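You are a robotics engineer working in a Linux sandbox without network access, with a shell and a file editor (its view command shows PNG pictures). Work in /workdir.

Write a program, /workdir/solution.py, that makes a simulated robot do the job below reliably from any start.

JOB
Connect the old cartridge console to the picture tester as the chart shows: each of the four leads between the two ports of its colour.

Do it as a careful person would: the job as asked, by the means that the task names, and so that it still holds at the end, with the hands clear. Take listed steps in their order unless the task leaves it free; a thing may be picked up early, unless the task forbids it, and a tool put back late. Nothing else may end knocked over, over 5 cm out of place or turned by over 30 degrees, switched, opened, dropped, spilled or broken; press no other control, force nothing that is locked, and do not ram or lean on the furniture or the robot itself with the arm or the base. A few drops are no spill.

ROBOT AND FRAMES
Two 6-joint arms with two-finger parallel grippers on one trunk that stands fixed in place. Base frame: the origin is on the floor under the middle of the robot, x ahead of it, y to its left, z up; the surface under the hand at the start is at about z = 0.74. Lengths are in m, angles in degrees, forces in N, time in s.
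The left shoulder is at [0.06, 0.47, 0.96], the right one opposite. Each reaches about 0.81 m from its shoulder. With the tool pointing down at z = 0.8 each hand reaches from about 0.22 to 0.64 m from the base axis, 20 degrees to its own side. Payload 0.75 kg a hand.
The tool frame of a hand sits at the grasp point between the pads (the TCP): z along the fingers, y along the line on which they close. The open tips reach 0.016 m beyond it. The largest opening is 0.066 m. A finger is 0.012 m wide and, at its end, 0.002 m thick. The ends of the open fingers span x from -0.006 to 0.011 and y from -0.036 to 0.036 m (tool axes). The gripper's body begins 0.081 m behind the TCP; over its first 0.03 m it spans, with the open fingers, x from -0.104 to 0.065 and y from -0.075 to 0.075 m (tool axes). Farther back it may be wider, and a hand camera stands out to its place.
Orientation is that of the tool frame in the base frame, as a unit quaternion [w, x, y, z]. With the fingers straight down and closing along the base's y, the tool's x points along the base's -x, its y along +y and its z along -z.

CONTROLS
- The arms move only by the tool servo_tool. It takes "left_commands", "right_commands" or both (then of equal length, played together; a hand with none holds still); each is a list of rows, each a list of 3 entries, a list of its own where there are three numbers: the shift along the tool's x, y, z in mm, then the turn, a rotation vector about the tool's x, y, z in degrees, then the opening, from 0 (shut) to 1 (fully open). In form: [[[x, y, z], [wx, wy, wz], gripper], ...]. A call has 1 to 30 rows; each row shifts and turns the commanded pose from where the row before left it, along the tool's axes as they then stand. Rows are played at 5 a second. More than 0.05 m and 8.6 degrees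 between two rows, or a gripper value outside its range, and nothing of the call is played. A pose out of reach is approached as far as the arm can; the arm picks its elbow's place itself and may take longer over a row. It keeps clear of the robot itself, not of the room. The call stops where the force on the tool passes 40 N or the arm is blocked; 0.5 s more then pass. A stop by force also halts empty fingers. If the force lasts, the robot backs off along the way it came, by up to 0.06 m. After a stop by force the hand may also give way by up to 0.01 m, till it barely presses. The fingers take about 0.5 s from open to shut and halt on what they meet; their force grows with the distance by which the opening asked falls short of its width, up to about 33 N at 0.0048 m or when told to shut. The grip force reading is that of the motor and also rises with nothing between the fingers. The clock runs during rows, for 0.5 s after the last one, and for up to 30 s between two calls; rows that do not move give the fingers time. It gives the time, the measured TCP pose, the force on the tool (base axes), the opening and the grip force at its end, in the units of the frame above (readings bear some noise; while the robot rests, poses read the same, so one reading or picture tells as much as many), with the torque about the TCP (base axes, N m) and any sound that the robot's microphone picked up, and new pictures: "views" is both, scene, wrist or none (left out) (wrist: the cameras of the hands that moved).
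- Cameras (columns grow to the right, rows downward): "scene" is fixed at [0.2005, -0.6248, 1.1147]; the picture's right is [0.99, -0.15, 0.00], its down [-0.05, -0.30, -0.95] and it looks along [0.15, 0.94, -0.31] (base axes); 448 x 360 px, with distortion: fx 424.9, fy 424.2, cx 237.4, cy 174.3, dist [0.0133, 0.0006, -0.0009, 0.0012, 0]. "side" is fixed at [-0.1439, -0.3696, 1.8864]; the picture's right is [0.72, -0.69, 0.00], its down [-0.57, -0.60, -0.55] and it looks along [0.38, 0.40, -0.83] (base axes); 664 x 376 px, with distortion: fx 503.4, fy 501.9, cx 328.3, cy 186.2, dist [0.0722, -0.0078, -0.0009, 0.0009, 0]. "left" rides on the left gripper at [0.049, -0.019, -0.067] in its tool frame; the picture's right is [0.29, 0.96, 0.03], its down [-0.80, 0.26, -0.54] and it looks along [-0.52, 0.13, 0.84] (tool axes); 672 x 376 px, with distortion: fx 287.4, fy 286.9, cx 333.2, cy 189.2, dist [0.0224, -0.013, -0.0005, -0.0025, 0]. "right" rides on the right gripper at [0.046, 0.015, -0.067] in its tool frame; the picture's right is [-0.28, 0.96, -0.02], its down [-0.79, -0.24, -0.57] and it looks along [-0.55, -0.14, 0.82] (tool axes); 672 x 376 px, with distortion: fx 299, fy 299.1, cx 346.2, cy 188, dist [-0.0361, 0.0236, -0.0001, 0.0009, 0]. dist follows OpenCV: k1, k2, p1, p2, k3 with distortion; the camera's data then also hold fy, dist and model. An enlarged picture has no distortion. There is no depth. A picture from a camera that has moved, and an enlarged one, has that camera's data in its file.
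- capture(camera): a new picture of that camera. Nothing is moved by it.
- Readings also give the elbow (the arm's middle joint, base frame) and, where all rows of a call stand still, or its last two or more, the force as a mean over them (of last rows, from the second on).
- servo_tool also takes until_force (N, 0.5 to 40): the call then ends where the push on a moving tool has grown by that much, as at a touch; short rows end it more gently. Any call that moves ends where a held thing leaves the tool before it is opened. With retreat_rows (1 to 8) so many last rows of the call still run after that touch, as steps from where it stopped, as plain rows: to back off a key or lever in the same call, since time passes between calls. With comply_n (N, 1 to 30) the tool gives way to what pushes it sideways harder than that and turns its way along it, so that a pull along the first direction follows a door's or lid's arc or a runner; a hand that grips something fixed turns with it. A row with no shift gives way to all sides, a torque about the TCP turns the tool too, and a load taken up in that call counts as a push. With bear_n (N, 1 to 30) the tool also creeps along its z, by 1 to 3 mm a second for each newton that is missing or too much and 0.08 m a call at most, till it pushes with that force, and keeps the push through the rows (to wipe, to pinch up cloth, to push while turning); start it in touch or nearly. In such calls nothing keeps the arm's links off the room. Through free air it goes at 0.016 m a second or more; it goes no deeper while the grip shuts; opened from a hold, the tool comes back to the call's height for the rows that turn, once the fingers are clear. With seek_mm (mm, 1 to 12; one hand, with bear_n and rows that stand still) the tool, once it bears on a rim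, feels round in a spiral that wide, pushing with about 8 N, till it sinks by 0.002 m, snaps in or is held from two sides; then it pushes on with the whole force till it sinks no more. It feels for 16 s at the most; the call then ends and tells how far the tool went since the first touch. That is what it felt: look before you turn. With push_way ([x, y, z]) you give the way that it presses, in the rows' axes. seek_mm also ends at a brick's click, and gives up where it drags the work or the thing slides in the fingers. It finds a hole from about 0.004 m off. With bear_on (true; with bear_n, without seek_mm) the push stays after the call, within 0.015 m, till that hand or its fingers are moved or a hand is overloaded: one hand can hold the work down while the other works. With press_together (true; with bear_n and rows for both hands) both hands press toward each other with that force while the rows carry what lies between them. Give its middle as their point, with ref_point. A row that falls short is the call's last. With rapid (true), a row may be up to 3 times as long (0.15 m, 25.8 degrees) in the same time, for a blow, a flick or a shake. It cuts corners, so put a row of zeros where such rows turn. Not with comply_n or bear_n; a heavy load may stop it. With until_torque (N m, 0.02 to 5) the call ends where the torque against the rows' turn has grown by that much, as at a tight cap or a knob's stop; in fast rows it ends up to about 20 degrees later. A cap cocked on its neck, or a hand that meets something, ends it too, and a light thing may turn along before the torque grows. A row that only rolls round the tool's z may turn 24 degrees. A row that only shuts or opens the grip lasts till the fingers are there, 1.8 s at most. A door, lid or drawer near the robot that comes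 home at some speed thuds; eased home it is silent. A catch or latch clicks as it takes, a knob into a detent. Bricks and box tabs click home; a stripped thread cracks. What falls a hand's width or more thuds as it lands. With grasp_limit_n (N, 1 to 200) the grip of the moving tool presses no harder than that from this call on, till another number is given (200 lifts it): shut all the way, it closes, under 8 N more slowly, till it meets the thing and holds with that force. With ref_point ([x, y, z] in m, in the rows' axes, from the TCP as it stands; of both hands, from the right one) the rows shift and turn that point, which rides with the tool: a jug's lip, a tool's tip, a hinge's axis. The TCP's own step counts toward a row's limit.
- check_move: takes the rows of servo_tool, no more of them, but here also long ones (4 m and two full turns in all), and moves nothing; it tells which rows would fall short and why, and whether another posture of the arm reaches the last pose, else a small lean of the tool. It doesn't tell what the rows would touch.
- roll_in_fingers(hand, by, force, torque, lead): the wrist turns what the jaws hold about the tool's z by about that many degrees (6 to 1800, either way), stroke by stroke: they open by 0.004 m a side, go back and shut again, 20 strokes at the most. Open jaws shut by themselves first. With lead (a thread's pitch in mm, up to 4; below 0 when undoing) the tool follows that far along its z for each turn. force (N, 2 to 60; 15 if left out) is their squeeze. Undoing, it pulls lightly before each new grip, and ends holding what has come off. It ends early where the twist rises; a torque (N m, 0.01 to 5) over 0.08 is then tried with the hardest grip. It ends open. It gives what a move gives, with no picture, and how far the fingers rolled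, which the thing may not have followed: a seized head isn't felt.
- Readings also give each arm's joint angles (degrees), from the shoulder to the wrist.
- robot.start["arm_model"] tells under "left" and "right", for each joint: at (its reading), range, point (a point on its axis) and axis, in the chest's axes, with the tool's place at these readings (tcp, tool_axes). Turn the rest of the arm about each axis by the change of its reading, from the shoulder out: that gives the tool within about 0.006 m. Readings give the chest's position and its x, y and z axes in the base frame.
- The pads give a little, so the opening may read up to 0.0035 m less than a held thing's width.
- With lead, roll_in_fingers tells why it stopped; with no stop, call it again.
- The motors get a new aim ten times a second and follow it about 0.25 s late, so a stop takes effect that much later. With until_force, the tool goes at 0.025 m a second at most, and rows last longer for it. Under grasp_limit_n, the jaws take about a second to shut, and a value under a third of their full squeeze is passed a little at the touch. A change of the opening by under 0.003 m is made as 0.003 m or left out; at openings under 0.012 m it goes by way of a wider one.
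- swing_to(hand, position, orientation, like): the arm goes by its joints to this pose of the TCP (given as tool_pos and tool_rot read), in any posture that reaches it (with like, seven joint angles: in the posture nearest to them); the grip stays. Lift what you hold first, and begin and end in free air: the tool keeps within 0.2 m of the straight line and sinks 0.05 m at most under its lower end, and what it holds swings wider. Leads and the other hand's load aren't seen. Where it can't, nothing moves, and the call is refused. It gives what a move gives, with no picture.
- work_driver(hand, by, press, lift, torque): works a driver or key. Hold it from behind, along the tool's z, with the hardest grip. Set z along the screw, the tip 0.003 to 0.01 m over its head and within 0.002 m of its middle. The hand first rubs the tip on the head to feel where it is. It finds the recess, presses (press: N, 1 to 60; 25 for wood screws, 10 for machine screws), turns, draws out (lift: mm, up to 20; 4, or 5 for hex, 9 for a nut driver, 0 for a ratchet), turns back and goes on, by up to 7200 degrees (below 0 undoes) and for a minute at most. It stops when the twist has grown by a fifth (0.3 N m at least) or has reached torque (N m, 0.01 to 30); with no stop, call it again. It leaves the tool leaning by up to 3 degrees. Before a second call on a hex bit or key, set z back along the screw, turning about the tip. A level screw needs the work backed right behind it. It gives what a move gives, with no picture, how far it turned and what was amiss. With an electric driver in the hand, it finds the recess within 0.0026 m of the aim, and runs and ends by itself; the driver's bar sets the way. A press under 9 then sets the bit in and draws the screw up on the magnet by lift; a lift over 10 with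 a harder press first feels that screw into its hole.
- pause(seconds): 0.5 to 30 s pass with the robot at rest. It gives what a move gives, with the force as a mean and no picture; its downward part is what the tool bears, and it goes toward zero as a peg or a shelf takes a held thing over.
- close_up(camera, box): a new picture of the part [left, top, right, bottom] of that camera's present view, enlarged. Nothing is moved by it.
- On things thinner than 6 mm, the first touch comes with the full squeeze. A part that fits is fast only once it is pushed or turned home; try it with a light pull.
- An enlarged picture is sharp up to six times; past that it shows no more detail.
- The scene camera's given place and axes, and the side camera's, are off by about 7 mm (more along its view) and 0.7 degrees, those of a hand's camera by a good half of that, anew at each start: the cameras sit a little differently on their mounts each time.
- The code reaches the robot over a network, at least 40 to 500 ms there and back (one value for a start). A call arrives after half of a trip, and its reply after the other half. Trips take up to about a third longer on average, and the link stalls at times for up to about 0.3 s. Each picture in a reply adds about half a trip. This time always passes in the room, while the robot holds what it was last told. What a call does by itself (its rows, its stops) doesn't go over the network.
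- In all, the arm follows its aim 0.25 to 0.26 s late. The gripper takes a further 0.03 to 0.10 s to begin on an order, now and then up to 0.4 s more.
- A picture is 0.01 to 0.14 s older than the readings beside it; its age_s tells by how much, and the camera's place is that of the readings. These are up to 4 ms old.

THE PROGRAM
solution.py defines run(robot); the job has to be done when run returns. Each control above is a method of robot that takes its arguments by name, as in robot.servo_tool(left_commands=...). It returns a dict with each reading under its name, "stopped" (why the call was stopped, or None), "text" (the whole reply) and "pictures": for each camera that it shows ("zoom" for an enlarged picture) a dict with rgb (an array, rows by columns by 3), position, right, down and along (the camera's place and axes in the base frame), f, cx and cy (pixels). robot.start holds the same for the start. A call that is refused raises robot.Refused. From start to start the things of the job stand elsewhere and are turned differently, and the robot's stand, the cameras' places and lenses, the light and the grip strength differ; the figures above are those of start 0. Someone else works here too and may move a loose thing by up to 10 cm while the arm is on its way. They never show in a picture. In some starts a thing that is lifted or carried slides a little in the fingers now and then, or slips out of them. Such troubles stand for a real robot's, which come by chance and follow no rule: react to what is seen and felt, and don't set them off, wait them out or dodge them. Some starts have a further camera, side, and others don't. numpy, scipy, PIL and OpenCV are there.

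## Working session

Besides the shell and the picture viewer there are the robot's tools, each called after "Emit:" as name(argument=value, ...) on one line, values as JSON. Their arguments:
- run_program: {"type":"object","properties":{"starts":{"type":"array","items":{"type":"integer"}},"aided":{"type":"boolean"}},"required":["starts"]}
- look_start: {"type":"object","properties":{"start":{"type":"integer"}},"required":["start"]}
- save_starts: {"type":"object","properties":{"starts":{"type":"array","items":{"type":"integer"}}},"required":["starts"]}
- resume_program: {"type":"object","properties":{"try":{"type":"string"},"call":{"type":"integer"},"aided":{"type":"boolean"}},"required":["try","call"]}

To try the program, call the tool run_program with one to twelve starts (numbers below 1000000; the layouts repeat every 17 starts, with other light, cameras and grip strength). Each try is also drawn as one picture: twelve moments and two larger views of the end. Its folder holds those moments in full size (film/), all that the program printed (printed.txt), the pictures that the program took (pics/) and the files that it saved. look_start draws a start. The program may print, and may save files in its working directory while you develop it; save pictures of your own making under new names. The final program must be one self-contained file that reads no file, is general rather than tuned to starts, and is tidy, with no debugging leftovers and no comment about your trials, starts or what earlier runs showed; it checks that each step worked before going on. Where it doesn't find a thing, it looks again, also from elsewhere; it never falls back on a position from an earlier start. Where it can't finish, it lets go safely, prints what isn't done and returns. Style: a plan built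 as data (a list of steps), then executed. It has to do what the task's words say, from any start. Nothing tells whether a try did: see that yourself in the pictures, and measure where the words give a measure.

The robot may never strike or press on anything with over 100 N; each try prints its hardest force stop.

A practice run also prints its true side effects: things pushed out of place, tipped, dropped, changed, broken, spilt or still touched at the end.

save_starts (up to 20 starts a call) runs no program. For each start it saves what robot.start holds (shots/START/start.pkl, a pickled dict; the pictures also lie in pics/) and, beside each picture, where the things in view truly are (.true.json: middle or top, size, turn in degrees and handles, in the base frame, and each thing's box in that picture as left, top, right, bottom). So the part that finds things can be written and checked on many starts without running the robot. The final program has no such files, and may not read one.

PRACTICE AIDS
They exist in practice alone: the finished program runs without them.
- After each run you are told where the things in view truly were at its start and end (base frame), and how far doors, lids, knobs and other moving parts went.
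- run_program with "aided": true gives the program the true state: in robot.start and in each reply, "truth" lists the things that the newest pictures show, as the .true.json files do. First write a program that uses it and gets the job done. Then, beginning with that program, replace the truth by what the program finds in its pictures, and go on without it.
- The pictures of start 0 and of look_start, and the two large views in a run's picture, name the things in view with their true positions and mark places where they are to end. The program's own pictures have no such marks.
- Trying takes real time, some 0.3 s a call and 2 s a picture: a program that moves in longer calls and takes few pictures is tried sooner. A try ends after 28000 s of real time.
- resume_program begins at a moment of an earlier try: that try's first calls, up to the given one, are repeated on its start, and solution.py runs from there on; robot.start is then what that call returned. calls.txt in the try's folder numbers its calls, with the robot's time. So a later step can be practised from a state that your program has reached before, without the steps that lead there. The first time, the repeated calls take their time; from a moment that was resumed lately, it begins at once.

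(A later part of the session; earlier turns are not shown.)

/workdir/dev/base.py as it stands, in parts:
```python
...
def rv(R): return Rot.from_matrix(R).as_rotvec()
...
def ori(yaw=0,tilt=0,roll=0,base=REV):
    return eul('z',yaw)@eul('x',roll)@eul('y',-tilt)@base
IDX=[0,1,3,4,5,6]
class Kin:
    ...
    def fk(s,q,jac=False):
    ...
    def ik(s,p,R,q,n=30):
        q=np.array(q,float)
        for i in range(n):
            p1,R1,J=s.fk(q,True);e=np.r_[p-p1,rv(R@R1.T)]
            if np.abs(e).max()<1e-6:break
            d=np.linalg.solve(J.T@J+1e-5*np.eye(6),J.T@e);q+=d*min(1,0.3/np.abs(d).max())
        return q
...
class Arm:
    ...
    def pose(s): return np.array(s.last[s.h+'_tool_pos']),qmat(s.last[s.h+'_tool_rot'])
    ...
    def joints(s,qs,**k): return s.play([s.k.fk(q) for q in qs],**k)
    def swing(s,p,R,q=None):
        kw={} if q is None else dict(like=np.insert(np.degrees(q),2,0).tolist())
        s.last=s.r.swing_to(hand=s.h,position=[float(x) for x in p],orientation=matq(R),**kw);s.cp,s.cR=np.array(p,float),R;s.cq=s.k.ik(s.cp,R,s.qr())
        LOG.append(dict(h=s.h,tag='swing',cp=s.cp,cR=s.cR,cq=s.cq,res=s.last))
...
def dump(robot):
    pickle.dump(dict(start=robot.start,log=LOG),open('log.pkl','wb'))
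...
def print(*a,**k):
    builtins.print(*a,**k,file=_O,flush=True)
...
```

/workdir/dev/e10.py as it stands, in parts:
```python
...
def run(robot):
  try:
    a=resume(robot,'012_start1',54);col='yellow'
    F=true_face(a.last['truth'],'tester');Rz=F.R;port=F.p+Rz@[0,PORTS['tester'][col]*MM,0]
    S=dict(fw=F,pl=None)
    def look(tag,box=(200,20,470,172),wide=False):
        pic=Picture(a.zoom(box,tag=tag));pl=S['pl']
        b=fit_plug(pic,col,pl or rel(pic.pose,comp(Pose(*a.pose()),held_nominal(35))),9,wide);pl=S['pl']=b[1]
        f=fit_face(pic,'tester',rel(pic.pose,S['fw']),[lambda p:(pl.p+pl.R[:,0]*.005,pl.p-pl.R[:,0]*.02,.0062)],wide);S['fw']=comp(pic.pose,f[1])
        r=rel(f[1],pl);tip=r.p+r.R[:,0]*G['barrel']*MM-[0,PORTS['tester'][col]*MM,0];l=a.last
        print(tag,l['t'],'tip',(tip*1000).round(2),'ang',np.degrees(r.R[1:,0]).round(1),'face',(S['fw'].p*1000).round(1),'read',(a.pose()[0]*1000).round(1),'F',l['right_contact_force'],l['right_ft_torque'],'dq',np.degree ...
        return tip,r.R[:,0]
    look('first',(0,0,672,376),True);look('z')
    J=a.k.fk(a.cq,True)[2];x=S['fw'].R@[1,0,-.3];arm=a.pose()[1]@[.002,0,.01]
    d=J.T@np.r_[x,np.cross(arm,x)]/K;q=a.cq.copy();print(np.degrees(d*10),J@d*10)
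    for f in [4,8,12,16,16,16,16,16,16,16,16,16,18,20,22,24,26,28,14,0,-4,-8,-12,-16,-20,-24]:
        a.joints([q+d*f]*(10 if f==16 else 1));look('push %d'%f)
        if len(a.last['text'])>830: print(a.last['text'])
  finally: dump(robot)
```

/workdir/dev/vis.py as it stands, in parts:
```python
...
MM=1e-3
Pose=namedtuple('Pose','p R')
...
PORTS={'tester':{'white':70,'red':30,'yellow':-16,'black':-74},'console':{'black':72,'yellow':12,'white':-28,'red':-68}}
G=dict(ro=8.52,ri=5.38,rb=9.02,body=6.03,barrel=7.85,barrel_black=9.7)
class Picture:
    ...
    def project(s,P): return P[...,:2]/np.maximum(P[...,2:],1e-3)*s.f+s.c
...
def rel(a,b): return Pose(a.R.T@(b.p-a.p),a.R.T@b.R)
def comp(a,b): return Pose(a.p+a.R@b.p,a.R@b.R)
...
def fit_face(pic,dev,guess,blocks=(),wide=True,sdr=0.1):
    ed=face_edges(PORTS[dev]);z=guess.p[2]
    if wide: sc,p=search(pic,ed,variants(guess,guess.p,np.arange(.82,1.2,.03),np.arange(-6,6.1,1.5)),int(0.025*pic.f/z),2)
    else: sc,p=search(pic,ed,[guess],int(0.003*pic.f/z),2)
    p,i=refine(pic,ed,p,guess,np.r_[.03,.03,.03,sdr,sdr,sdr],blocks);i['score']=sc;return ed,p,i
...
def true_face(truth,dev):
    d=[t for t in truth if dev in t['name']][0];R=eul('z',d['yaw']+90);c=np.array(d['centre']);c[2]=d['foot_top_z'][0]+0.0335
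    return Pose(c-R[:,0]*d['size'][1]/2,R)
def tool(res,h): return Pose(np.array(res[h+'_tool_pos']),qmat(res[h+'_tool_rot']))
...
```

View /workdir/v/a.png

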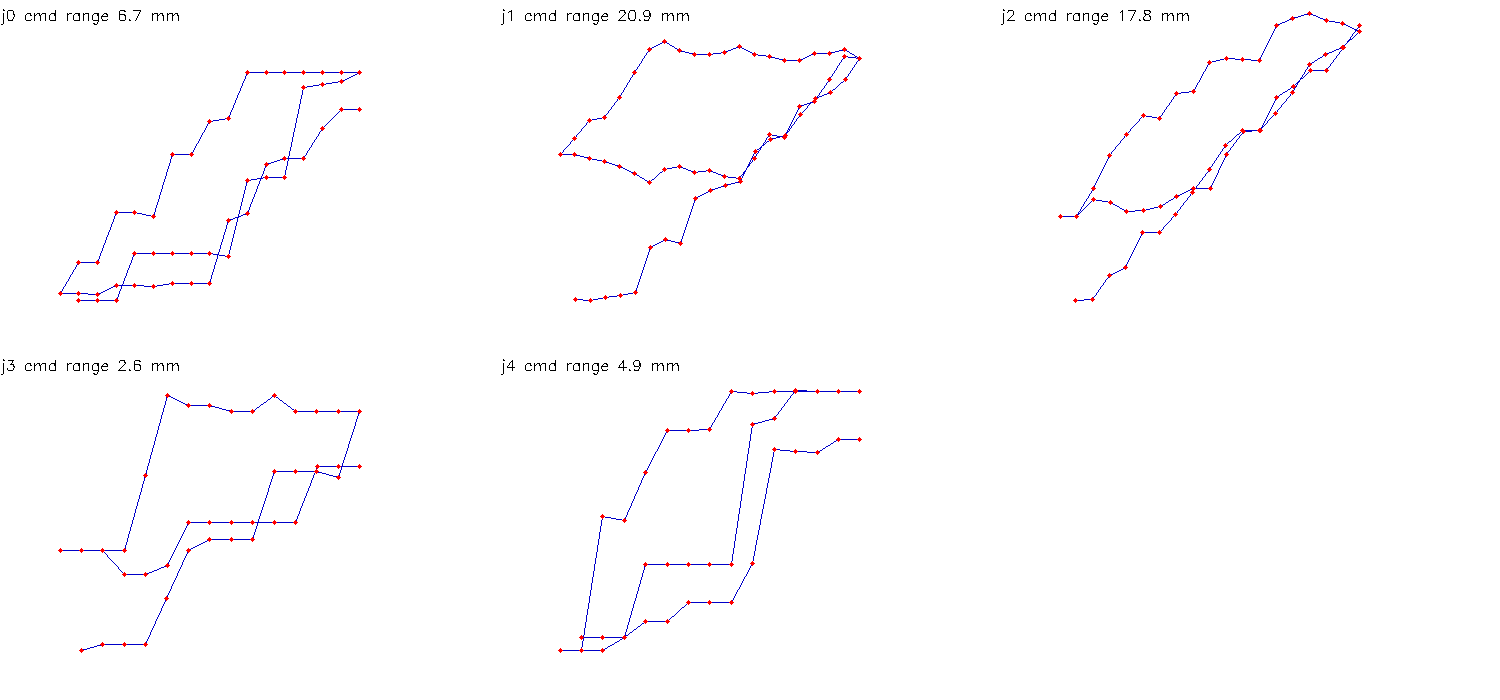

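```bash
cd /workdir && cat > an8b.py <<'E'
__name__='__main__'
exec(open('dev/base.py').read().split('import builtins')[0])
D=pickle.load(open('/workdir/runs/016_start1/log.pkl','rb'));k=Kin(D['start'],'right');L=D['log']
np.set_printoptions(formatter={'float':lambda x:'%5.1f'%x})
for j,sl in ((0,slice(0,32)),(4,slice(0,30)),(1,slice(18,42))):
    l=[x for x in L if x['tag']==f'j{j}'][sl];r0=l[0]['res'];print('joint',j)
    for x in l:
        r=x['res'];print('cmd',(x['cp']-l[0]['cp'])*1000,'pos',(np.array(r['right_tool_pos'])-r0['right_tool_pos'])*1000,'q',(np.array(r['right_joint angles'])-r0['right_joint angles'])[IDX],'F',np.array(r['right_contact_force']))
E
python3 an8b.py
```

```text
joint 0
cmd [  0.0   0.0   0.0] pos [  0.0   0.0   0.0] q [  0.0   0.0   0.0   0.0   0.0   0.0] F [ -0.7   0.0   1.1]
cmd [ -0.3   0.3   0.0] pos [  0.0   0.0   0.0] q [  0.0   0.0   0.0   0.0   0.0   0.0] F [ -0.1  -0.9   1.4]
cmd [ -0.6   0.6   0.0] pos [  0.0   0.0   0.0] q [  0.0   0.0   0.0   0.0   0.0   0.0] F [  0.0  -0.4   1.4]
cmd [ -0.8   0.9   0.0] pos [ -0.1   1.3  -0.6] q [  0.0   0.0   0.0   0.0  -0.4   0.0] F [ -0.5   0.8   0.8]
cmd [ -1.1   1.3   0.0] pos [ -0.1   1.3  -0.6] q [  0.0   0.0   0.0   0.0  -0.4   0.0] F [  0.9   0.2   1.8]
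cmd [ -1.4   1.6   0.0] pos [ -0.1   1.3  -0.6] q [  0.0   0.0   0.0   0.0  -0.4   0.0] F [ -0.8   0.3   1.1]
cmd [ -1.7   1.9   0.0] pos [ -0.1   1.3  -0.6] q [  0.0   0.0   0.0   0.0  -0.4  -0.1] F [ -0.7   0.2   1.4]
cmd [ -2.0   2.2   0.0] pos [ -0.1   1.3  -0.6] q [  0.0   0.0   0.0   0.0  -0.4  -0.1] F [ -0.6  -0.8   1.1]
cmd [ -2.2   2.5   0.0] pos [  0.0   1.3  -0.6] q [  0.0   0.0   0.0   0.0  -0.4  -0.1] F [  0.4   0.4   2.0]
cmd [ -2.5   2.8   0.0] pos [ -1.0   2.7  -0.4] q [  0.2   0.0   0.0   0.0  -0.4  -0.1] F [  0.9   0.5   1.1]
cmd [ -2.8   3.1   0.0] pos [ -1.0   2.8  -0.4] q [  0.2   0.0   0.0   0.0  -0.4  -0.1] F [ -0.7  -0.7   1.1]
cmd [ -3.1   3.4   0.0] pos [ -1.0   2.8  -0.4] q [  0.2   0.0   0.0   0.0  -0.4  -0.1] F [ -0.5  -0.6   1.6]
cmd [ -3.4   3.7   0.0] pos [ -2.9   3.8  -0.3] q [  0.4   0.0   0.0   0.0  -0.3  -0.1] F [ -0.2   1.0   0.7]
cmd [ -3.7   4.1   0.0] pos [ -3.0   3.8  -0.3] q [  0.4   0.0   0.0   0.0  -0.3  -0.1] F [  0.4  -1.4   0.8]
cmd [ -3.9   4.4   0.0] pos [ -3.2   3.7  -0.4] q [  0.4   0.0   0.0   0.1  -0.3  -0.1] F [ -1.1  -0.3   0.1]
cmd [ -4.2   4.7   0.0] pos [ -3.4   3.8  -0.4] q [  0.5   0.0   0.0   0.1  -0.2  -0.1] F [  0.2  -0.7   0.3]
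cmd [ -3.9   4.4   0.0] pos [ -3.4   3.8  -0.4] q [  0.5   0.0   0.0   0.1  -0.2  -0.1] F [  0.8   0.3   0.6]
cmd [ -3.7   4.1   0.0] pos [ -3.4   3.8  -0.4] q [  0.5   0.0   0.0   0.1  -0.2  -0.1] F [  0.3  -0.5   0.6]
cmd [ -3.4   3.7   0.0] pos [ -3.4   3.8  -0.4] q [  0.5   0.0   0.0   0.1  -0.2  -0.1] F [  1.0   0.3   0.6]
cmd [ -3.1   3.4   0.0] pos [ -3.4   3.8  -0.4] q [  0.5   0.0   0.0   0.1  -0.2  -0.1] F [  0.1   0.6  -0.1]
cmd [ -2.8   3.1   0.0] pos [ -3.4   3.8  -0.4] q [  0.5   0.0   0.0   0.1  -0.2  -0.2] F [ -0.1   0.6   0.7]
cmd [ -2.5   2.8   0.0] pos [ -3.4   3.8  -0.4] q [  0.5   0.0   0.0   0.1  -0.2  -0.2] F [ -0.3  -0.8   0.8]
cmd [ -2.2   2.5   0.0] pos [ -2.4   3.3  -0.2] q [  0.4   0.0   0.0   0.0  -0.2  -0.2] F [ -0.3  -0.1   1.0]
cmd [ -2.0   2.2   0.0] pos [ -2.3   3.3  -0.2] q [  0.4   0.0   0.0  -0.1  -0.2  -0.2] F [ -0.4   0.2   1.3]
cmd [ -1.7   1.9   0.0] pos [ -2.0   2.6  -0.4] q [  0.3   0.0   0.0  -0.2  -0.3  -0.2] F [  0.6   1.2   0.7]
cmd [ -1.4   1.6   0.0] pos [ -2.0   2.6  -0.4] q [  0.3   0.0   0.0  -0.2  -0.3  -0.2] F [  1.1   0.7   0.9]
cmd [ -1.1   1.3   0.0] pos [ -0.8   1.8  -0.5] q [  0.1   0.0   0.0  -0.2  -0.3  -0.2] F [ -0.1  -0.3   0.7]
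cmd [ -0.8   0.9   0.0] pos [ -0.8   1.9  -0.5] q [  0.1   0.0   0.0  -0.2  -0.4  -0.2] F [  0.6   1.6   0.6]
cmd [ -0.6   0.6   0.0] pos [ -0.7   2.0  -0.4] q [  0.1   0.0   0.0  -0.3  -0.4  -0.2] F [  0.1   0.6   1.8]
cmd [ -0.3   0.3   0.0] pos [ -0.6   0.6  -0.6] q [  0.0   0.0   0.0  -0.3  -0.2  -0.2] F [ -0.2  -0.9   0.9]
cmd [ -0.0  -0.0   0.0] pos [ -0.6   0.6  -0.6] q [  0.0   0.0   0.0  -0.2  -0.2  -0.2] F [ -0.7  -1.1   0.5]
cmd [  0.3  -0.3   0.0] pos [ -0.1   0.1  -0.6] q [  0.0   0.0   0.0  -0.2  -0.2  -0.1] F [ -0.5   0.2   0.3]
joint 4
cmd [  0.0   0.0   0.0] pos [  0.0   0.0   0.0] q [  0.0   0.0   0.0   0.0   0.0   0.0] F [ -0.8   0.3   0.3]
cmd [  0.1  -0.3   0.1] pos [  0.0   0.0   0.0] q [  0.0   0.0   0.0   0.0   0.0   0.0] F [ -0.3  -0.5  -0.2]
cmd [  0.1  -0.7   0.1] pos [  0.0   0.0   0.0] q [  0.0   0.0   0.0   0.0   0.0   0.0] F [  0.3   0.6   0.1]
cmd [  0.2  -1.0   0.2] pos [  0.0  -1.2   0.1] q [  0.0   0.0  -0.1   0.1   0.3   0.1] F [ -1.3  -1.6   0.3]
cmd [  0.2  -1.4   0.2] pos [  0.0  -1.2   0.1] q [  0.0   0.0   0.0   0.1   0.3   0.2] F [  0.5  -0.6   0.8]
cmd [  0.3  -1.7   0.3] pos [  0.0  -1.2   0.1] q [  0.0   0.0   0.0   0.1   0.3   0.2] F [  0.4  -0.4   0.5]
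cmd [  0.3  -2.0   0.3] pos [  0.0  -1.2   0.1] q [  0.0   0.0   0.0   0.1   0.3   0.2] F [ -0.2  -0.4   1.1]
cmd [  0.4  -2.4   0.4] pos [  0.0  -1.2   0.1] q [  0.0   0.0   0.0   0.1   0.3   0.2] F [  0.5   0.7   1.4]
cmd [  0.4  -2.7   0.4] pos [ -0.9  -3.8  -0.7] q [  0.0   0.1  -0.1   0.8   1.0  -0.9] F [ -0.7  -1.6   0.6]
cmd [  0.5  -3.1   0.5] pos [ -0.2  -3.7  -0.2] q [  0.0   0.1  -0.1   0.4   1.0  -0.3] F [ -0.8   1.0   0.8]
cmd [  0.5  -3.4   0.6] pos [ -0.7  -4.3  -0.5] q [  0.0   0.1  -0.1   0.6   1.2  -0.5] F [ -1.5  -1.8   1.1]
cmd [  0.6  -3.7   0.6] pos [ -0.8  -4.3  -0.5] q [  0.0   0.1  -0.1   0.7   1.2  -0.5] F [ -0.3  -3.1   1.0]
cmd [  0.6  -4.1   0.7] pos [ -0.8  -4.3  -0.5] q [  0.0   0.1  -0.1   0.7   1.2  -0.6] F [ -1.9  -1.2   2.0]
cmd [  0.7  -4.4   0.7] pos [ -0.8  -4.3  -0.5] q [  0.0   0.1  -0.1   0.7   1.2  -0.6] F [ -1.3  -1.2   0.4]
cmd [  0.6  -4.1   0.7] pos [ -0.8  -4.3  -0.5] q [  0.0   0.1  -0.1   0.7   1.2  -0.6] F [ -1.4  -1.3   1.0]
cmd [  0.6  -3.7   0.6] pos [ -0.8  -4.3  -0.5] q [  0.0   0.1  -0.1   0.7   1.2  -0.6] F [ -1.6  -2.0   0.5]
cmd [  0.5  -3.4   0.6] pos [ -0.8  -4.3  -0.5] q [  0.0   0.1  -0.1   0.7   1.2  -0.6] F [ -1.0  -0.8   0.2]
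cmd [  0.5  -3.1   0.5] pos [ -0.8  -4.3  -0.5] q [  0.0   0.1  -0.1   0.7   1.2  -0.6] F [ -0.8  -1.8   0.1]
cmd [  0.4  -2.7   0.4] pos [ -0.2  -4.1  -0.1] q [  0.0   0.1  -0.1   0.3   1.2   0.1] F [ -0.4  -0.5   1.6]
cmd [  0.4  -2.4   0.4] pos [  0.0  -4.1   0.0] q [  0.1   0.1  -0.1   0.2   1.2   0.3] F [  0.3  -0.5   0.3]
cmd [  0.3  -2.0   0.3] pos [  0.1  -3.5  -0.3] q [  0.1   0.1  -0.1   0.2   1.0   0.1] F [ -0.4  -0.2   0.4]
cmd [  0.3  -1.7   0.3] pos [  0.0  -3.5  -0.4] q [  0.1   0.1  -0.1   0.3   1.0   0.0] F [ -0.4  -1.5   1.2]
cmd [  0.2  -1.4   0.2] pos [  0.0  -3.5  -0.4] q [  0.1   0.1  -0.1   0.3   1.0   0.0] F [ -0.8  -1.3   2.0]
cmd [  0.2  -1.0   0.2] pos [ -0.8  -2.9  -0.2] q [  0.1   0.1  -0.1   0.4   1.0   0.0] F [ -0.6  -0.4   1.0]
cmd [  0.1  -0.7   0.1] pos [ -1.2  -2.2  -0.4] q [  0.2   0.1  -0.1   0.5   0.8  -0.4] F [ -0.9  -1.2   1.4]
cmd [  0.0  -0.3   0.1] pos [ -1.3  -2.3  -0.5] q [  0.2   0.1  -0.1   0.5   0.8  -0.4] F [ -1.2  -1.7   1.5]
cmd [ -0.0   0.0   0.0] pos [ -1.3  -0.1  -0.7] q [  0.2   0.1  -0.1   0.2   0.2   0.3] F [  0.7   0.4   1.3]
cmd [ -0.1   0.3  -0.0] pos [ -1.3  -0.1  -0.7] q [  0.2   0.1  -0.1   0.2   0.2   0.3] F [ -0.7   0.6   1.2]
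cmd [ -0.0   0.0   0.0] pos [ -1.3  -0.1  -0.7] q [  0.2   0.1   0.0   0.2   0.2   0.3] F [  0.0   0.0   1.0]
cmd [  0.0  -0.3   0.1] pos [ -1.3  -0.1  -0.7] q [  0.2   0.1   0.0   0.2   0.2   0.3] F [ -0.4  -0.5   0.0]
joint 1
cmd [  0.0   0.0   0.0] pos [  0.0   0.0   0.0] q [  0.0   0.0   0.0   0.0   0.0   0.0] F [  0.4  -0.4   1.3]
cmd [ -0.2  -0.3  -1.0] pos [ -0.8  -0.3  -1.3] q [  0.0   0.1   0.0   0.4  -0.1  -0.4] F [  0.8  -0.7   0.8]
cmd [ -0.0  -0.0   0.0] pos [ -1.2  -0.5  -1.8] q [  0.0   0.2   0.0   0.7  -0.1  -0.7] F [ -1.6  -1.5   1.2]
cmd [  0.2   0.3   1.0] pos [ -0.9  -1.2  -1.4] q [  0.1   0.2   0.0   0.4   0.3   0.1] F [ -0.9  -0.5   1.2]
cmd [  0.4   0.6   2.0] pos [ -0.9  -1.5  -1.3] q [  0.1   0.2   0.0   0.3   0.4   0.2] F [ -0.6  -2.0   0.1]
cmd [  0.7   0.9   2.9] pos [ -0.6  -0.7  -1.1] q [  0.1   0.2   0.0  -0.1   0.2   0.1] F [  1.4   1.9   0.2]
cmd [  0.9   1.2   3.9] pos [ -0.6  -0.6  -1.1] q [  0.1   0.2   0.0  -0.1   0.1   0.1] F [  1.4   1.9   0.1]
cmd [  1.1   1.5   4.9] pos [ -0.9  -0.7  -1.3] q [  0.1   0.2   0.0   0.1   0.1   0.0] F [ -0.3  -0.4  -0.2]
cmd [  1.3   1.8   5.9] pos [ -1.1  -0.7  -1.4] q [  0.1   0.2   0.0   0.2   0.1  -0.1] F [  0.5   0.5  -0.6]
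cmd [  1.5   2.1   6.9] pos [ -1.4  -0.9  -1.9] q [  0.1   0.2   0.0   0.5   0.1  -0.5] F [ -0.9  -1.6  -0.7]
cmd [  1.7   2.3   7.8] pos [ -1.0  -0.7  -1.6] q [  0.1   0.2   0.0   0.2   0.1  -0.2] F [  0.9   0.4  -0.8]
cmd [  2.0   2.6   8.8] pos [ -0.8   0.0  -1.7] q [  0.0   0.2   0.0   0.2  -0.1  -0.2] F [  1.0   1.1  -2.0]
cmd [  2.2   2.9   9.8] pos [ -0.7   0.0  -1.7] q [  0.0   0.2   0.0   0.2  -0.1  -0.2] F [ -0.1   1.9  -1.3]
cmd [  2.4   3.2  10.8] pos [ -1.0  -0.1  -1.9] q [  0.0   0.2   0.0   0.4  -0.1  -0.4] F [  0.5   1.5  -2.3]
cmd [  2.6   3.5  11.8] pos [ -1.6  -0.6  -2.3] q [  0.0   0.2   0.0   0.6  -0.1  -0.1] F [  1.6   2.5  -2.6]
cmd [  2.8   3.8  12.8] pos [ -0.9  -0.9  -1.8] q [  0.0   0.2   0.0   0.3   0.0   0.0] F [  1.3   1.7  -2.0]
cmd [  3.0   4.0  13.8] pos [ -0.4  -0.4  -0.3] q [  0.0   0.0   0.0   0.3   0.1   0.1] F [  2.0   2.0  -2.3]
cmd [  3.2   4.3  14.7] pos [  0.1   0.0   1.3] q [  0.0  -0.2   0.0   0.3   0.1   0.1] F [  1.9   1.7  -1.9]
cmd [  3.4   4.6  15.7] pos [  0.0   0.7   2.6] q [  0.0  -0.4   0.0   0.5   0.1  -0.2] F [  0.7   1.9  -3.5]
cmd [  3.6   4.8  16.7] pos [ -0.3   0.7   2.9] q [  0.0  -0.5   0.0   0.8   0.1  -0.5] F [  0.8   1.4  -2.8]
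cmd [  3.8   5.1  17.7] pos [  0.1   0.9   4.1] q [  0.0  -0.6   0.0   0.7   0.1  -0.4] F [  1.5   3.0  -2.5]
cmd [  4.0   5.4  18.7] pos [ -0.1   1.2   5.2] q [  0.0  -0.8   0.0   0.9   0.1  -0.6] F [  1.4   1.0  -3.2]
cmd [  3.8   5.1  17.7] pos [ -0.1   1.2   5.2] q [  0.0  -0.8   0.0   0.9   0.1  -0.6] F [  0.7   1.8  -2.4]
cmd [  3.6   4.8  16.7] pos [  0.2   1.3   5.4] q [  0.0  -0.8   0.0   0.7   0.1  -0.3] F [  1.2   1.3  -1.5]
```

```bash
cd /workdir && python3 - <<'E'
s=open('dev/e10.py').read()
i=s.index("    look('first'")
s=s[:i].replace("        return tip,r.R[:,0]","        S['tt']=rel(Pose(*a.pose()),comp(pic.pose,Pose(pl.p+pl.R[:,0]*G['barrel']*MM,pl.R)));return tip,r.R[:,0]")+'''    look('first',(0,0,672,376),True);look('z')
    P=comp(S['fw'],Pose(np.array([0,PORTS['tester'][col]*MM,0]),np.eye(3)));tt=S['tt']
    def tip(): return rel(P,comp(Pose(*a.pose()),tt)).p*1000
    J=a.k.fk(a.cq,True)[2];x=P.R@[1,0,-.3];arm=a.pose()[1]@[.002,0,.01]
    d=J.T@np.r_[x,np.cross(arm,x)]/K;q0=a.cq.copy();Ji=np.linalg.inv(J)[:,:3]@P.R*MM;rng=np.random.default_rng(1)
    dead=np.radians([.6,2,1.5,1,1,1.2]);b=Ji[:,0]*8+np.sign(Ji[:,0])*dead
    a.joints([q0-b*k for k in (.5,1)])
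    for i in range(50):
        g=np.r_[0,rng.uniform(-2.2,2.2,2)];q=q0+Ji@g
        a.joints([q-b*k for k in (1,1,.6,.4,.2,.1)]);t0=tip();n=-.1
        while tip()[0]<-.25 and n<.2: n+=.08;a.joints([q+b*n])
        t1=tip();q=a.cq.copy()
        a.joints([q+d*f for f in (2,4)]);t2=tip();a.joints([q+d*f for f in (6,8)]);t3=tip();F3=a.last['right_contact_force']
        print(g[1:].round(1),t0.round(1),t1.round(1),t2.round(1),t3.round(1),F3,'IN' if t3[0]>.6 else '')
        a.joints([q,q-d*3]+[q-b*k-d*3 for k in (.5,1)]+[q-b])
        if i%10==9: look('chk');tt=S['tt']
  finally: dump(robot)
'''
open('dev/e12.py','w').write(s)
E
cat dev/base.py dev/vis.py dev/e12.py > solution.py
```

```text
(no output)
```

Emit:
resume_program(try="012_start1", call=54, aided=true)

```text
start 1: the program ran to its end; ended at 448 s after 338 calls; force stops 0; side effects: av video tester plug is still touched; picture: runs/017_start1/film.png
truly, at the start (base frame, m): red lead middle [0.337, 0.176, 0.748]; red plug middle [0.361, 0.457, 0.75], turned -6.0 degrees; red plug middle [0.308, -0.104, 0.75], turned -5.0 degrees; black lead middle [0.334, 0.035, 0.748]; black plug middle [0.38, 0.313, 0.75], turned -19.0 degrees; black plug middle [0.307, -0.247, 0.75], turned -5.0 degrees; yellow lead middle [0.406, 0.172, 0.747]; yellow plug middle [0.426, 0.455, 0.75], turned -4.0 degrees; yellow plug middle [0.387, -0.111, 0.75], turned -4.0 degrees; white lead middle [0.454, 0.149, 0.747]; white plug middle [0.485, 0.431, 0.75], turned -6.0 degrees; white plug middle [0.423, -0.133, 0.75], turned -6.0 degrees; picture tester middle [0.535, -0.07, 0.786], turned -89.0 degrees; old cartridge console middle [0.546, 0.247, 0.791], turned -87.0 degrees
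truly, at the end (base frame, m): red lead middle [0.337, 0.176, 0.748]; red plug middle [0.361, 0.457, 0.75], turned -6.0 degrees; red plug middle [0.308, -0.104, 0.75], turned -5.0 degrees; black lead middle [0.334, 0.035, 0.748]; black plug middle [0.38, 0.313, 0.75], turned -19.0 degrees; black plug middle [0.307, -0.247, 0.75], turned -5.0 degrees; yellow lead middle [0.408, 0.151, 0.749]; yellow plug middle [0.425, 0.433, 0.75], turned -4.0 degrees; yellow plug middle [0.449, -0.084, 0.768], turned 85.0 degrees; white lead middle [0.454, 0.149, 0.747]; white plug middle [0.485, 0.431, 0.75], turned -6.0 degrees; white plug middle [0.423, -0.133, 0.75], turned -6.0 degrees; picture tester middle [0.535, -0.07, 0.786], turned -89.0 degrees; wiring chart middle [0.728, 0.09, 0.888], turned -92.0 degrees; video board leaflet middle [0.593, -0.136, 0.536], turned -2.0 degrees; old cartridge console middle [0.546, 0.247, 0.791], turned -87.0 degrees
```

```bash
cd /workdir && cat runs/017_start1/out.txt | cut -c1-150 | sed 's/  */ /g; s/\[ /[/g'
```

```text
first 60.6 tip [0.57 0.95 -3.57] ang [0.5 -1.2] face [485.2 -65.5 778.7] read [454.8 -81.4 791.9] F [-3.6, -3.4, 1.2] [0.07, -0.04, 0.05] dq [0.5 
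z 60.6 tip [0.12 0.11 -0.1 ] ang [-0.2 0. ] face [485.2 -65.4 778.3] read [454.8 -81.4 791.9] F [-3.6, -3.4, 1.2] [0.07, -0.04, 0.05] dq [0.5 -0.6
[0.1 2. ] [0.1 0.4 3.1] [0.1 0.4 3.1] [-0.2 0.6 2.7] [-0.2 0.6 2.6] [-10.4, -2.9, 3.9] 
[-1.6 2. ] [-0.1 -1.3 4.2] [-0.1 -1.3 4.2] [-0.1 -1.1 4.1] [-0.3 -1. 3.2] [-10.9, -3.0, 2.6] 
[-0.8 -0.3] [-0.1 -0.3 1.4] [-0.1 -0.3 1.4] [0.4 -1. 0.8] [0.9 -0.6 0.3] [-8.9, -0.9, 1.9] IN
[1.4 -0.4] [-0.3 1.2 1.4] [0.4 1.3 0.6] [0.5 1.4 0.4] [1.4 0.7 -0.1] [-11.6, -2.4, 2.1] IN
[0.2 -2.1] [-0. 0.3 -0.1] [-0. 0.3 -0.1] [0.6 -0.4 -0.5] [0.9 -0.1 -0.4] [-8.8, -1.7, 2.0] IN
[1.1 0.2] [-0.6 -0.3 1.4] [0.5 1. 0.4] [0.9 1.3 0.6] [1.3 0.9 0.2] [-8.9, -2.7, 1.4] IN
[-0.7 1.3] [-0.2 -1.2 2. ] [-0.2 -1.2 2. ] [-0.1 -1.2 1.8] [-0.1 -0.9 1.8] [-11.1, -4.3, 4.4] 
[-0.9 -0.2] [-0.3 -0.9 1.1] [-0.1 -1. 0.2] [0.4 -1. -0.1] [0.8 -0.7 -0.3] [-10.6, -2.6, 2.6] IN
[-1.6 -0.4] [-0.6 -3. 0.7] [-0.2 -1.8 -1.4] [-0.1 -1.3 -1.4] [-0.1 -1.1 -1.4] [-11.0, -2.8, 3.4] 
[-1.3 -1. ] [-0.7 -2.6 -0.3] [-0.1 -1.3 -1.9] [-0.1 -1.2 -1.9] [-0. -1. -2.1] [-13.9, -4.2, 4.6] 
chk 123.8 tip [-9.98 -0.51 -2.28] ang [0.4 -2.1] face [485.1 -64.5 778.8] read [444.6 -82.2 790.7] F [2.4, 3.0, -2.7] [0.01, 0.05, 0.02] dq [0.3 1.
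[1.1 -1. ] [-1.1 -1. -1.8] [0.3 -0.7 -2.2] [0.4 -0.6 -2.5] [0.5 -0.4 -2.6] [-13.1, -4.6, 3.8] 
[-0.1 2.1] [-0.4 -1.4 1.9] [0.5 -0.8 -1.6] [1.1 -0.7 -1.5] [1.3 -0.3 -1.5] [-9.3, -2.5, 2.2] IN
[2. 1.] [-0.3 0.6 0.8] [-0.2 0.5 -1.1] [0.9 0.2 -1.9] [0.9 0.4 -1.8] [-12.8, -3.6, 4.4] IN
[0.2 -1. ] [-0.5 -1.8 -1.8] [0.1 -0.3 -3.5] [0.1 -0.2 -3.6] [0.1 0. -3.6] [-12.3, -3.6, 4.6] 
[-1.5 2.1] [-0.8 -2.7 1. ] [-0.2 -2.9 -1.3] [-0.2 -2.6 -1.7] [-0.1 -2.5 -1.9] [-15.4, -6.7, 5.5] 
[0.1 -1.7] [-1.4 -1.8 -3.5] [-0.1 -0.7 -3.4] [0.1 -0.2 -3.6] [-0.3 -0.1 -3.6] [-10.8, -4.2, 4.2] 
[0.5 1.2] [-0.5 -0.8 -0.8] [0.2 -0.4 -2.2] [0.6 0.2 -1.9] [0.7 0.4 -2. ] [-11.9, -3.7, 4.5] IN
[0.5 1.8] [-0.6 -1.2 -0.1] [-0.2 -0.6 -0.3] [0.4 -0.6 -0.8] [1.2 -0.5 -1.2] [-7.9, -0.7, 0.8] IN
[-2. 0.1] [-0.9 -2.8 -1.5] [0.2 -1.1 -3.2] [0.2 -0.6 -3.4] [0. -0.2 -3.5] [-12.8, -2.8, 4.3] 
[-0.2 -1.9] [-1.7 -1.7 -4.6] [-0.2 -1.3 -6.4] [-0.4 -1.2 -6.8] [-0.3 -1. -6.8] [-12.1, -4.1, 2.3] 
chk 195.7 tip [-12.15 1.26 -5.59] ang [0.3 -2.2] face [485.4 -64. 779.2] read [442.5 -80. 787.6] F [2.5, 4.4, -2.4] [-0.01, 0.01, 0.0] dq [0.6 
[0.6 1.6] [-1.1 -1. -1.1] [0.4 -1. -3.4] [0.5 -0.5 -3.6] [0.3 -0.6 -3.8] [-10.7, -3.7, 5.1] 
[0.4 -1.1] [-1.6 -1.3 -3.9] [0.1 -0.6 -5.8] [0.1 -0.7 -6.1] [0.1 -0.4 -6.1] [-10.4, -3.4, 2.4] 
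[1.5 0. ] [-1.8 -0.2 -2.9] [0.3 0.3 -3.9] [0.5 0.4 -3.6] [0.5 0.7 -3.7] [-13.2, -4.5, 4.1] 
[0. 1.1] [-1.1 -1.4 -2.4] [0.3 -0.4 -3.6] [0.5 -0.1 -3.7] [0.6 0.1 -3.8] [-14.7, -5.1, 6.8] 
[-1.5 1.4] [-1.4 -3.4 -2.1] [-0.1 -2.4 -3.6] [0.1 -1.9 -3.3] [0.3 -1.6 -3.3] [-10.6, -3.0, 3.4] 
[0.8 1.3] [-2.4 -1.5 -2.1] [-0.2 0.1 -3.7] [0.4 -0.5 -3.8] [0.4 -0.2 -3.8] [-10.7, -3.2, 4.4] 
[-1.4 1.3] [-2.5 -2.2 -2.7] [-0.2 -3.6 -5.4] [-0.1 -3.3 -5.7] [-0.2 -3.1 -5.7] [-11.0, -3.4, 3.3] 
[-1.4 -1.8] [-2.8 -2. -5.6] [-0.2 -4.6 -9.4] [-0.2 -3.1 -9.7] [-0. -3. -9.8] [-12.3, -3.7, 2.3] 
[1.6 1.6] [-2.8 -0.7 -3. ] [0.2 -0.5 -5.3] [0.3 0.5 -5.7] [0.2 0.5 -5.7] [-11.0, -3.7, 3.4] 
[1.7 -0.1] [-2.1 0.3 -4.3] [0.1 -0.4 -6.6] [-0. -0.2 -7.9] [-0. -0.1 -8. ] [-10.6, -3.8, 3.4] 
chk 272.4 tip [-12.59 3.81 -7.79] ang [0.4 -1.9] face [485.4 -63.7 779.5] read [442.4 -78.1 785.2] F [2.7, 2.9, -2.6] [0.05, 0.06, 0.09] dq [0.5 
[-1. -2.2] [-2.7 -2.4 -6.1] [-0.6 -1.5 -10.4] [-0.5 -1.3 -10.5] [-0.5 -1.1 -10.6] [-13.1, -3.4, 4.6] 
[0.6 1. ] [-2.3 0.4 -4.2] [-0.3 -0.6 -8.1] [-0.4 -0.2 -8.5] [-0.4 0.3 -9. ] [-13.8, -5.0, 5.1] 
[1.5 -1. ] [-2.9 1.1 -6.2] [-0.1 0.6 -9.1] [-0.2 0.6 -9.7] [-0.2 0.9 -9.8] [-11.0, -3.3, 3.5] 
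[-1.3 0.6] [-2.7 -1.5 -4.9] [-0.4 -1.7 -8.9] [-0.4 -1.5 -9.2] [-0.4 -1.4 -9.2] [-11.2, -3.5, 3.1] 
[1.3 2. ] [-2.6 0.9 -4. ] [-0.2 0.4 -7. ] [-0.1 -0. -7.4] [-0.1 0.6 -7.4] [-12.8, -5.3, 4.2] 
[-1.5 -0.1] [-2.5 -1. -6.2] [-0.5 -2.8 -10.3] [-0.5 -1.8 -10.7] [-0.5 -1.6 -10.7] [-11.3, -2.9, 2.7] 
[1.7 -0.3] [-2.9 0.3 -6.7] [-0.4 0.3 -11.4] [-0.3 0.6 -11.5] [-0.5 0.6 -11.8] [-11.7, -3.5, 3.5] 
[0.4 -2.1] [-2.9 -0.1 -8.9] [-0.4 0. -13.1] [-0.4 0.1 -13.6] [-0.4 0.4 -13.7] [-12.1, -5.3, 3.7] 
[0.8 1.8] [-2.2 1.3 -5.3] [-0.3 1. -9.5] [-0.5 0.7 -10. ] [-0.4 0.8 -10. ] [-12.3, -2.8, 3.2] 
[1.4 1.7] [-2.9 1. -5.4] [-0.4 0.1 -10. ] [-0.4 0.6 -10.8] [-0.4 0.7 -10.9] [-12.6, -3.0, 3.1] 
chk 359.3 tip [-11.5 2.07 -10.25] ang [0.3 -2.1] face [485.1 -63.7 779.2] read [443.6 -79.7 782.5] F [2.5, 4.5, -1.6] [-0.08, 0.06, -0.06] dq [0.
[0.7 -1.1] [-3.4 1.3 -8. ] [-0.4 0.2 -12.8] [-0.5 0.4 -13. ] [-0.4 0.6 -13.2] [-14.8, -6.0, 5.0] 
[1.2 -1.3] [-2.8 1.8 -8.9] [-0.2 0.4 -13.2] [-0.3 0.4 -13.4] [-0.3 0.6 -13.5] [-10.9, -2.6, 2.0] 
[1.5 -1.9] [-3.1 2. -9.6] [-0.4 2. -14.1] [-0.4 2.2 -14.2] [-0.5 2.5 -14.4] [-13.3, -3.4, 4.6] 
[1.4 -1.5] [-3.3 2.2 -10.3] [-0.6 1.1 -14.8] [-0.5 1.2 -15.1] [-0.6 1.5 -15.2] [-12.3, -4.1, 5.1] 
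[-0.5 -0.8] [-2.9 -0. -10.1] [-0.7 -0.3 -15. ] [-0.7 -0.2 -15.2] [-0.7 -0.1 -15.3] [-12.0, -2.8, 4.3] 
[0.8 -1.4] [-2.8 1.6 -10.5] [-0.5 1.6 -15.6] [-0.4 1.9 -15.8] [-0.3 2.1 -15.9] [-13.4, -5.4, 4.6] 
[-0.5 -2.2] [-2.8 0.6 -11.9] [-0.6 -0.5 -16.8] [-0.6 -0.2 -17.1] [-0.5 -0.1 -17.2] [-13.9, -5.2, 4.7] 
[-1. -0.3] [-2.6 -0.1 -10.4] [-0.8 -0.5 -15.6] [-0.9 -0.3 -15.8] [-0.9 -0.1 -15.9] [-12.7, -4.1, 4.7] 
[-1.7 0.6] [-3.1 -0.7 -10.1] [-0.8 -2. -15.3] [-0.6 -1.7 -15.4] [-0.7 -1.6 -15.6] [-12.8, -4.7, 6.2] 
[-0.5 1. ] [-3.1 1.2 -9.6] [-0.5 -0.2 -13.8] [-0.6 -0.2 -14. ] [-0.5 0. -14.1] [-14.3, -5.4, 5.5] 
chk 447.4 tip [-11.79 1.1 -13.24] ang [0.4 -1.6] face [485.1 -63.3 778.9] read [443.6 -80.7 779.5] F [2.3, 3.3, -2.5] [-0.07, 0.03, -0.05] dq [0.
```

```bash
cd /workdir && cat > dev/e13.py <<'E'
def run(robot):
    a=Arm(robot,'right');a.g=1
    p=np.array([.42,-.2,.92]);R=ori(0,20);q=a.k.ik(p,R,np.radians([50,35,95,-45,35,-95]))
    a.swing(p,R,q)
    def go(rows):
        a.last=robot.servo_tool(right_commands=[[list(map(float,s)),list(map(float,w)),1] for s,w in rows])
    Z=[0,0,0]
    def ref(tag):
        go([([0,0,-30],Z),([0,0,15],Z),([0,0,15],Z)]);P,Q=a.pose();print(tag,(R.T@(P-p)*1000).round(1),np.degrees(rv(R.T@Q)).round(2))
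    ref('ref');ref('ref');ref('ref')
    for i in range(10): go([([0.04,0,0],Z)]*30)
    ref('300x0.04mm x')
    for i in range(5): go([(Z,[0,0,0.04])]*30)
    ref('150x0.04deg z')
    go([(Z,[0,0,-6]),([-12,0,0],Z)]);ref('undo')
    go([([30,0,0],[0,0,8]),(Z,[0,0,-8]),([-30,0,0],Z)]*3);ref('3 loops shift+turn z')
    go([([0,30,0],[8,0,0]),(Z,[-8,0,0]),([0,-30,0],Z)]*3);ref('3 loops shift+turn x')
    for i in range(20): go([([10,0,0],Z)]);go([([-10,0,0],Z)])
    ref('40 calls')
    for i in range(20): go([([0,0,10],Z),([0,0,-10],Z)])
    ref('20 calls up')
E
cat dev/base.py dev/vis.py dev/e13.py > solution.py
```

```text
(no output)
```

Emit:
run_program(starts=[1], aided=true)

```text
start 1: the program ran to its end; ended at 173 s after 89 calls; force stops 0; side effects: none; picture: runs/018_start1/film.png
truly, at the start (base frame, m): red lead middle [0.337, 0.176, 0.748]; red plug middle [0.361, 0.457, 0.75], turned -6.0 degrees; red plug middle [0.308, -0.104, 0.75], turned -5.0 degrees; black lead middle [0.334, 0.035, 0.748]; black plug middle [0.38, 0.313, 0.75], turned -19.0 degrees; black plug middle [0.307, -0.247, 0.75], turned -5.0 degrees; yellow lead middle [0.406, 0.172, 0.747]; yellow plug middle [0.426, 0.455, 0.75], turned -4.0 degrees; yellow plug middle [0.387, -0.111, 0.75], turned -4.0 degrees; white lead middle [0.454, 0.149, 0.747]; white plug middle [0.485, 0.431, 0.75], turned -6.0 degrees; white plug middle [0.423, -0.133, 0.75], turned -6.0 degrees; picture tester middle [0.535, -0.07, 0.786], turned -89.0 degrees; old cartridge console middle [0.546, 0.247, 0.791], turned -87.0 degrees
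truly, at the end (base frame, m): red lead middle [0.337, 0.176, 0.748]; red plug middle [0.361, 0.457, 0.75], turned -6.0 degrees; red plug middle [0.308, -0.104, 0.75], turned -5.0 degrees; black lead middle [0.334, 0.035, 0.748]; black plug middle [0.38, 0.313, 0.75], turned -19.0 degrees; black plug middle [0.307, -0.247, 0.75], turned -5.0 degrees; yellow lead middle [0.406, 0.172, 0.747]; yellow plug middle [0.426, 0.455, 0.75], turned -4.0 degrees; yellow plug middle [0.387, -0.111, 0.75], turned -4.0 degrees; white lead middle [0.454, 0.149, 0.747]; white plug middle [0.485, 0.431, 0.75], turned -6.0 degrees; white plug middle [0.423, -0.133, 0.75], turned -6.0 degrees; picture tester middle [0.535, -0.07, 0.786], turned -89.0 degrees; old cartridge console middle [0.546, 0.247, 0.791], turned -87.0 degrees; wiring chart middle [0.728, 0.09, 0.888], turned -92.0 degrees
```

```bash
cd /workdir && cat runs/018_start1/out.txt
```

```text
ref [-2.8  0.1  0.1] [-0.23 -0.55 -0.04]
ref [-3.2 -0.4  1.7] [-0.23 -0.55 -0.04]
ref [-3.5 -0.5  1.5] [-0.23 -0.55 -0.04]
300x0.04mm x [-3.5  0.8  2.1] [-0.47 -0.77  0.03]
150x0.04deg z [-3.1  0.   2. ] [-0.32 -0.75  5.76]
undo [-15.   -0.3   1.1] [-0.32 -0.42 -0.17]
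3 loops shift+turn z [-14.3  -0.2   1.8] [-0.19 -0.3  -0.27]
3 loops shift+turn x [-15.    0.2   1.7] [-0.5  -0.66 -0.44]
40 calls [-14.7  -0.4   0.9] [-0.21 -0.44 -0.15]
20 calls up [-14.7   0.2   0.4] [-0.21 -0.42 -0.15]
```

```bash
cd /workdir && cat > an9.py <<'E'
__name__='__main__'
exec(open('dev/base.py').read().split('import builtins')[0]);exec(open('dev/vis.py').read())
from scipy.optimize import nnls
st=pickle.load(open('/workdir/runs/012_start1/log.pkl','rb'))['start'];k=Kin(st,'right')
A=[];B=[]
for run in('010','013','014','015'):
    L=[l for l in pickle.load(open(f'/workdir/runs/{run}_start1/log.pkl','rb'))['log'] if 'cp' in l]
    for l in L:
        r=l['res'];W=-np.r_[r['right_contact_force'],r['right_ft_torque']]
        if np.linalg.norm(W[:3])<8: continue
        q=np.radians(np.array(r['right_joint angles'])[IDX]);J=k.fk(q,True)[2];t=tool(r,'right');w=np.array([1,1,1,.1,.1,.1])[:,None]
        A.append(w*J*(J.T@W));B.append(w[:,0]*np.r_[l['cp']-t.p,rv(l['cR']@t.R.T)])
A=np.vstack(A);B=np.concatenate(B);c,_=nnls(A,B);print('K',1/c,np.std(A@c-B))
for s in (8,9,15):
    D=pickle.load(open(f'runs/009_start{s}/log.pkl','rb'))
    for l in D['log']:
        if l['tag']=='face' and l['pic']['f']<400:
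            dev='tester' if l['h']=='right' else 'console';pic=Picture(l['pic']);F=true_face(D['start']['truth'],dev)
            ed,p,i=fit_face(pic,dev,rel(pic.pose,F));Rc=F.R@p.R.T;t=tool(l['res'],l['h']);E=Rc@pic.pose.R.T
            pc=F.p-Rc@p.p;tp=pc+E@(t.p-pic.pose.p)
            print(s,l['h'],'rot err tool',np.degrees(t.R.T@rv(E)).round(1),'tcp err',((tp-t.p)*1000).round(1),round(i['frac'],2),np.degrees(np.sqrt(np.diag(i['cov'])[3:])).round(1),np.array(l['res'][l['h']+'_joint angles'])[IDX])
for run in('011_start1','008_start1'):
  D=pickle.load(open(f'runs/{run}/log.pkl','rb'))
  for l in [l for l in D['log'] if 'pic' in l and l['pic']['f']<400][:2]:
    dev='tester';pic=Picture(l['pic']);F=true_face(st['truth'],dev)
    ed,p,i=fit_face(pic,dev,rel(pic.pose,F));Rc=F.R@p.R.T;t=tool(l['res'],l['h']);E=Rc@pic.pose.R.T;pc=F.p-Rc@p.p;tp=pc+E@(t.p-pic.pose.p)
    print(run,'rot err tool',np.degrees(t.R.T@rv(E)).round(1),'tcp err',((tp-t.p)*1000).round(1),round(i['frac'],2))
E
python3 an9.py
```

```text
K [ 63.7322 235.7596 597.5724  62.3125 122.553    8.8543] 0.0026723242591711006
8 right rot err tool [ 0.4  1.8 -3.2] tcp err [-14.3  -1.5   7.5] 1.0 [0.7 0.3 0.2] [ 66.   42.4  73.5 -45.3  60.9  96.8]
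8 right rot err tool [ 0.4  1.7 -3.3] tcp err [-13.5  -2.2   5. ] 1.0 [0.7 0.2 0.1] [ 65.4  45.8  73.6 -52.9  59.  102.2]
8 left rot err tool [ 3.1  2.3 -0.4] tcp err [-16.7 -14.    8.9] 1.0 [0.8 0.4 0.2] [ 42.4   9.3 132.8 -84.7  19.6 108.8]
8 left rot err tool [ 2.5  3.2 -0.4] tcp err [-19.6 -11.7   3.4] 1.0 [0.8 0.3 0.2] [  41.9   15.9  132.  -110.8   22.8  134.9]
9 right rot err tool [-0.1  1.4 -0.4] tcp err [ 4.5 -5.2 -2.1] 0.98 [0.6 0.2 0.2] [ 69.1  17.6 119.9 -58.5  47.  117.6]
9 right rot err tool [ 0.3  1.  -0.5] tcp err [ 4.  -5.4 -2.7] 1.0 [0.6 0.2 0.1] [ 68.   22.7 120.2 -69.2  46.5 127.3]
9 left rot err tool [ 0.2  1.5 -4.5] tcp err [ 4.2  1.3 -0.1] 1.0 [0.6 0.3 0.1] [ 64.8  20.6 114.5 -60.8  39.7 107. ]
9 left rot err tool [ 0.3  1.2 -4.5] tcp err [ 3.8  1.3 -0.6] 1.0 [0.6 0.2 0.1] [ 64.   25.5 114.5 -73.8  39.2 119.2]
15 right rot err tool [ 1.5  1.3 -1.7] tcp err [  7.3 -14.9   1.7] 1.0 [0.8 0.3 0.2] [ 63.9  28.1 100.7 -55.   42.9  98.9]
15 right rot err tool [ 1.5  0.9 -1.7] tcp err [  8.3 -14.5   1.1] 0.99 [0.7 0.2 0.1] [ 63.1  32.5  99.6 -65.2  41.8 107.8]
15 left rot err tool [-0.7 -1.7  4.5] tcp err [ 1.1 -9.4  5.4] 1.0 [0.7 0.3 0.2] [ 50.2   7.6 134.6 -79.4  24.8 111. ]
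15 left rot err tool [ 0.3 -2.2  4.5] tcp err [  1.2 -13.1   4.9] 1.0 [0.7 0.4 0.2] [  48.9   14.4  134.  -103.9   26.9  134.9]
011_start1 rot err tool [ 1.6 -1.7  5.7] tcp err [-2.7 -5.3 -1.5] 0.88
008_start1 rot err tool [-3.  -3.6  1.5] tcp err [19.3  6.6 -0.2] 0.15
008_start1 rot err tool [1.4 4.2 4.6] tcp err [-5.  -9.4 -6.9] 0.33
```

```bash
cd /workdir && cat > an10.py <<'E'
__name__='__main__'
exec(open('dev/base.py').read().split('import builtins')[0]);exec(open('dev/vis.py').read())
ims=[]
for s in (8,9,15):
    D=pickle.load(open(f'runs/009_start{s}/log.pkl','rb'))
    for l in D['log']:
        if l['tag'] in('tips0.35','tips0'):
            pic=Picture(l['pic']);t=rel(pic.pose,tool(l['res'],l['h']));w=l['res'][l['h']+'_gripper_width']/2
            im=cv2.resize(l['pic']['rgb'][70:220,270:430],None,fx=2.3,fy=2.3,interpolation=cv2.INTER_CUBIC);im=(255*(im/255)**.6).astype(np.uint8)
            for P in [(x,y,.016) for x in(-.006,0,.006) for y in(-w,w)]:
                x,y=(pic.project(t.p+t.R@P)-[270,70]+.5)*2.3;cv2.circle(im,(int(x),int(y)),2,(255,0,0) if P[0] else (0,255,0),-1)
            ims.append(im)
cv2.imwrite('v/a.png',np.vstack([np.hstack(ims[i:i+4]) for i in(0,4,8)])[...,::-1])
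E
python3 an10.py
```

```text
(no output)
```

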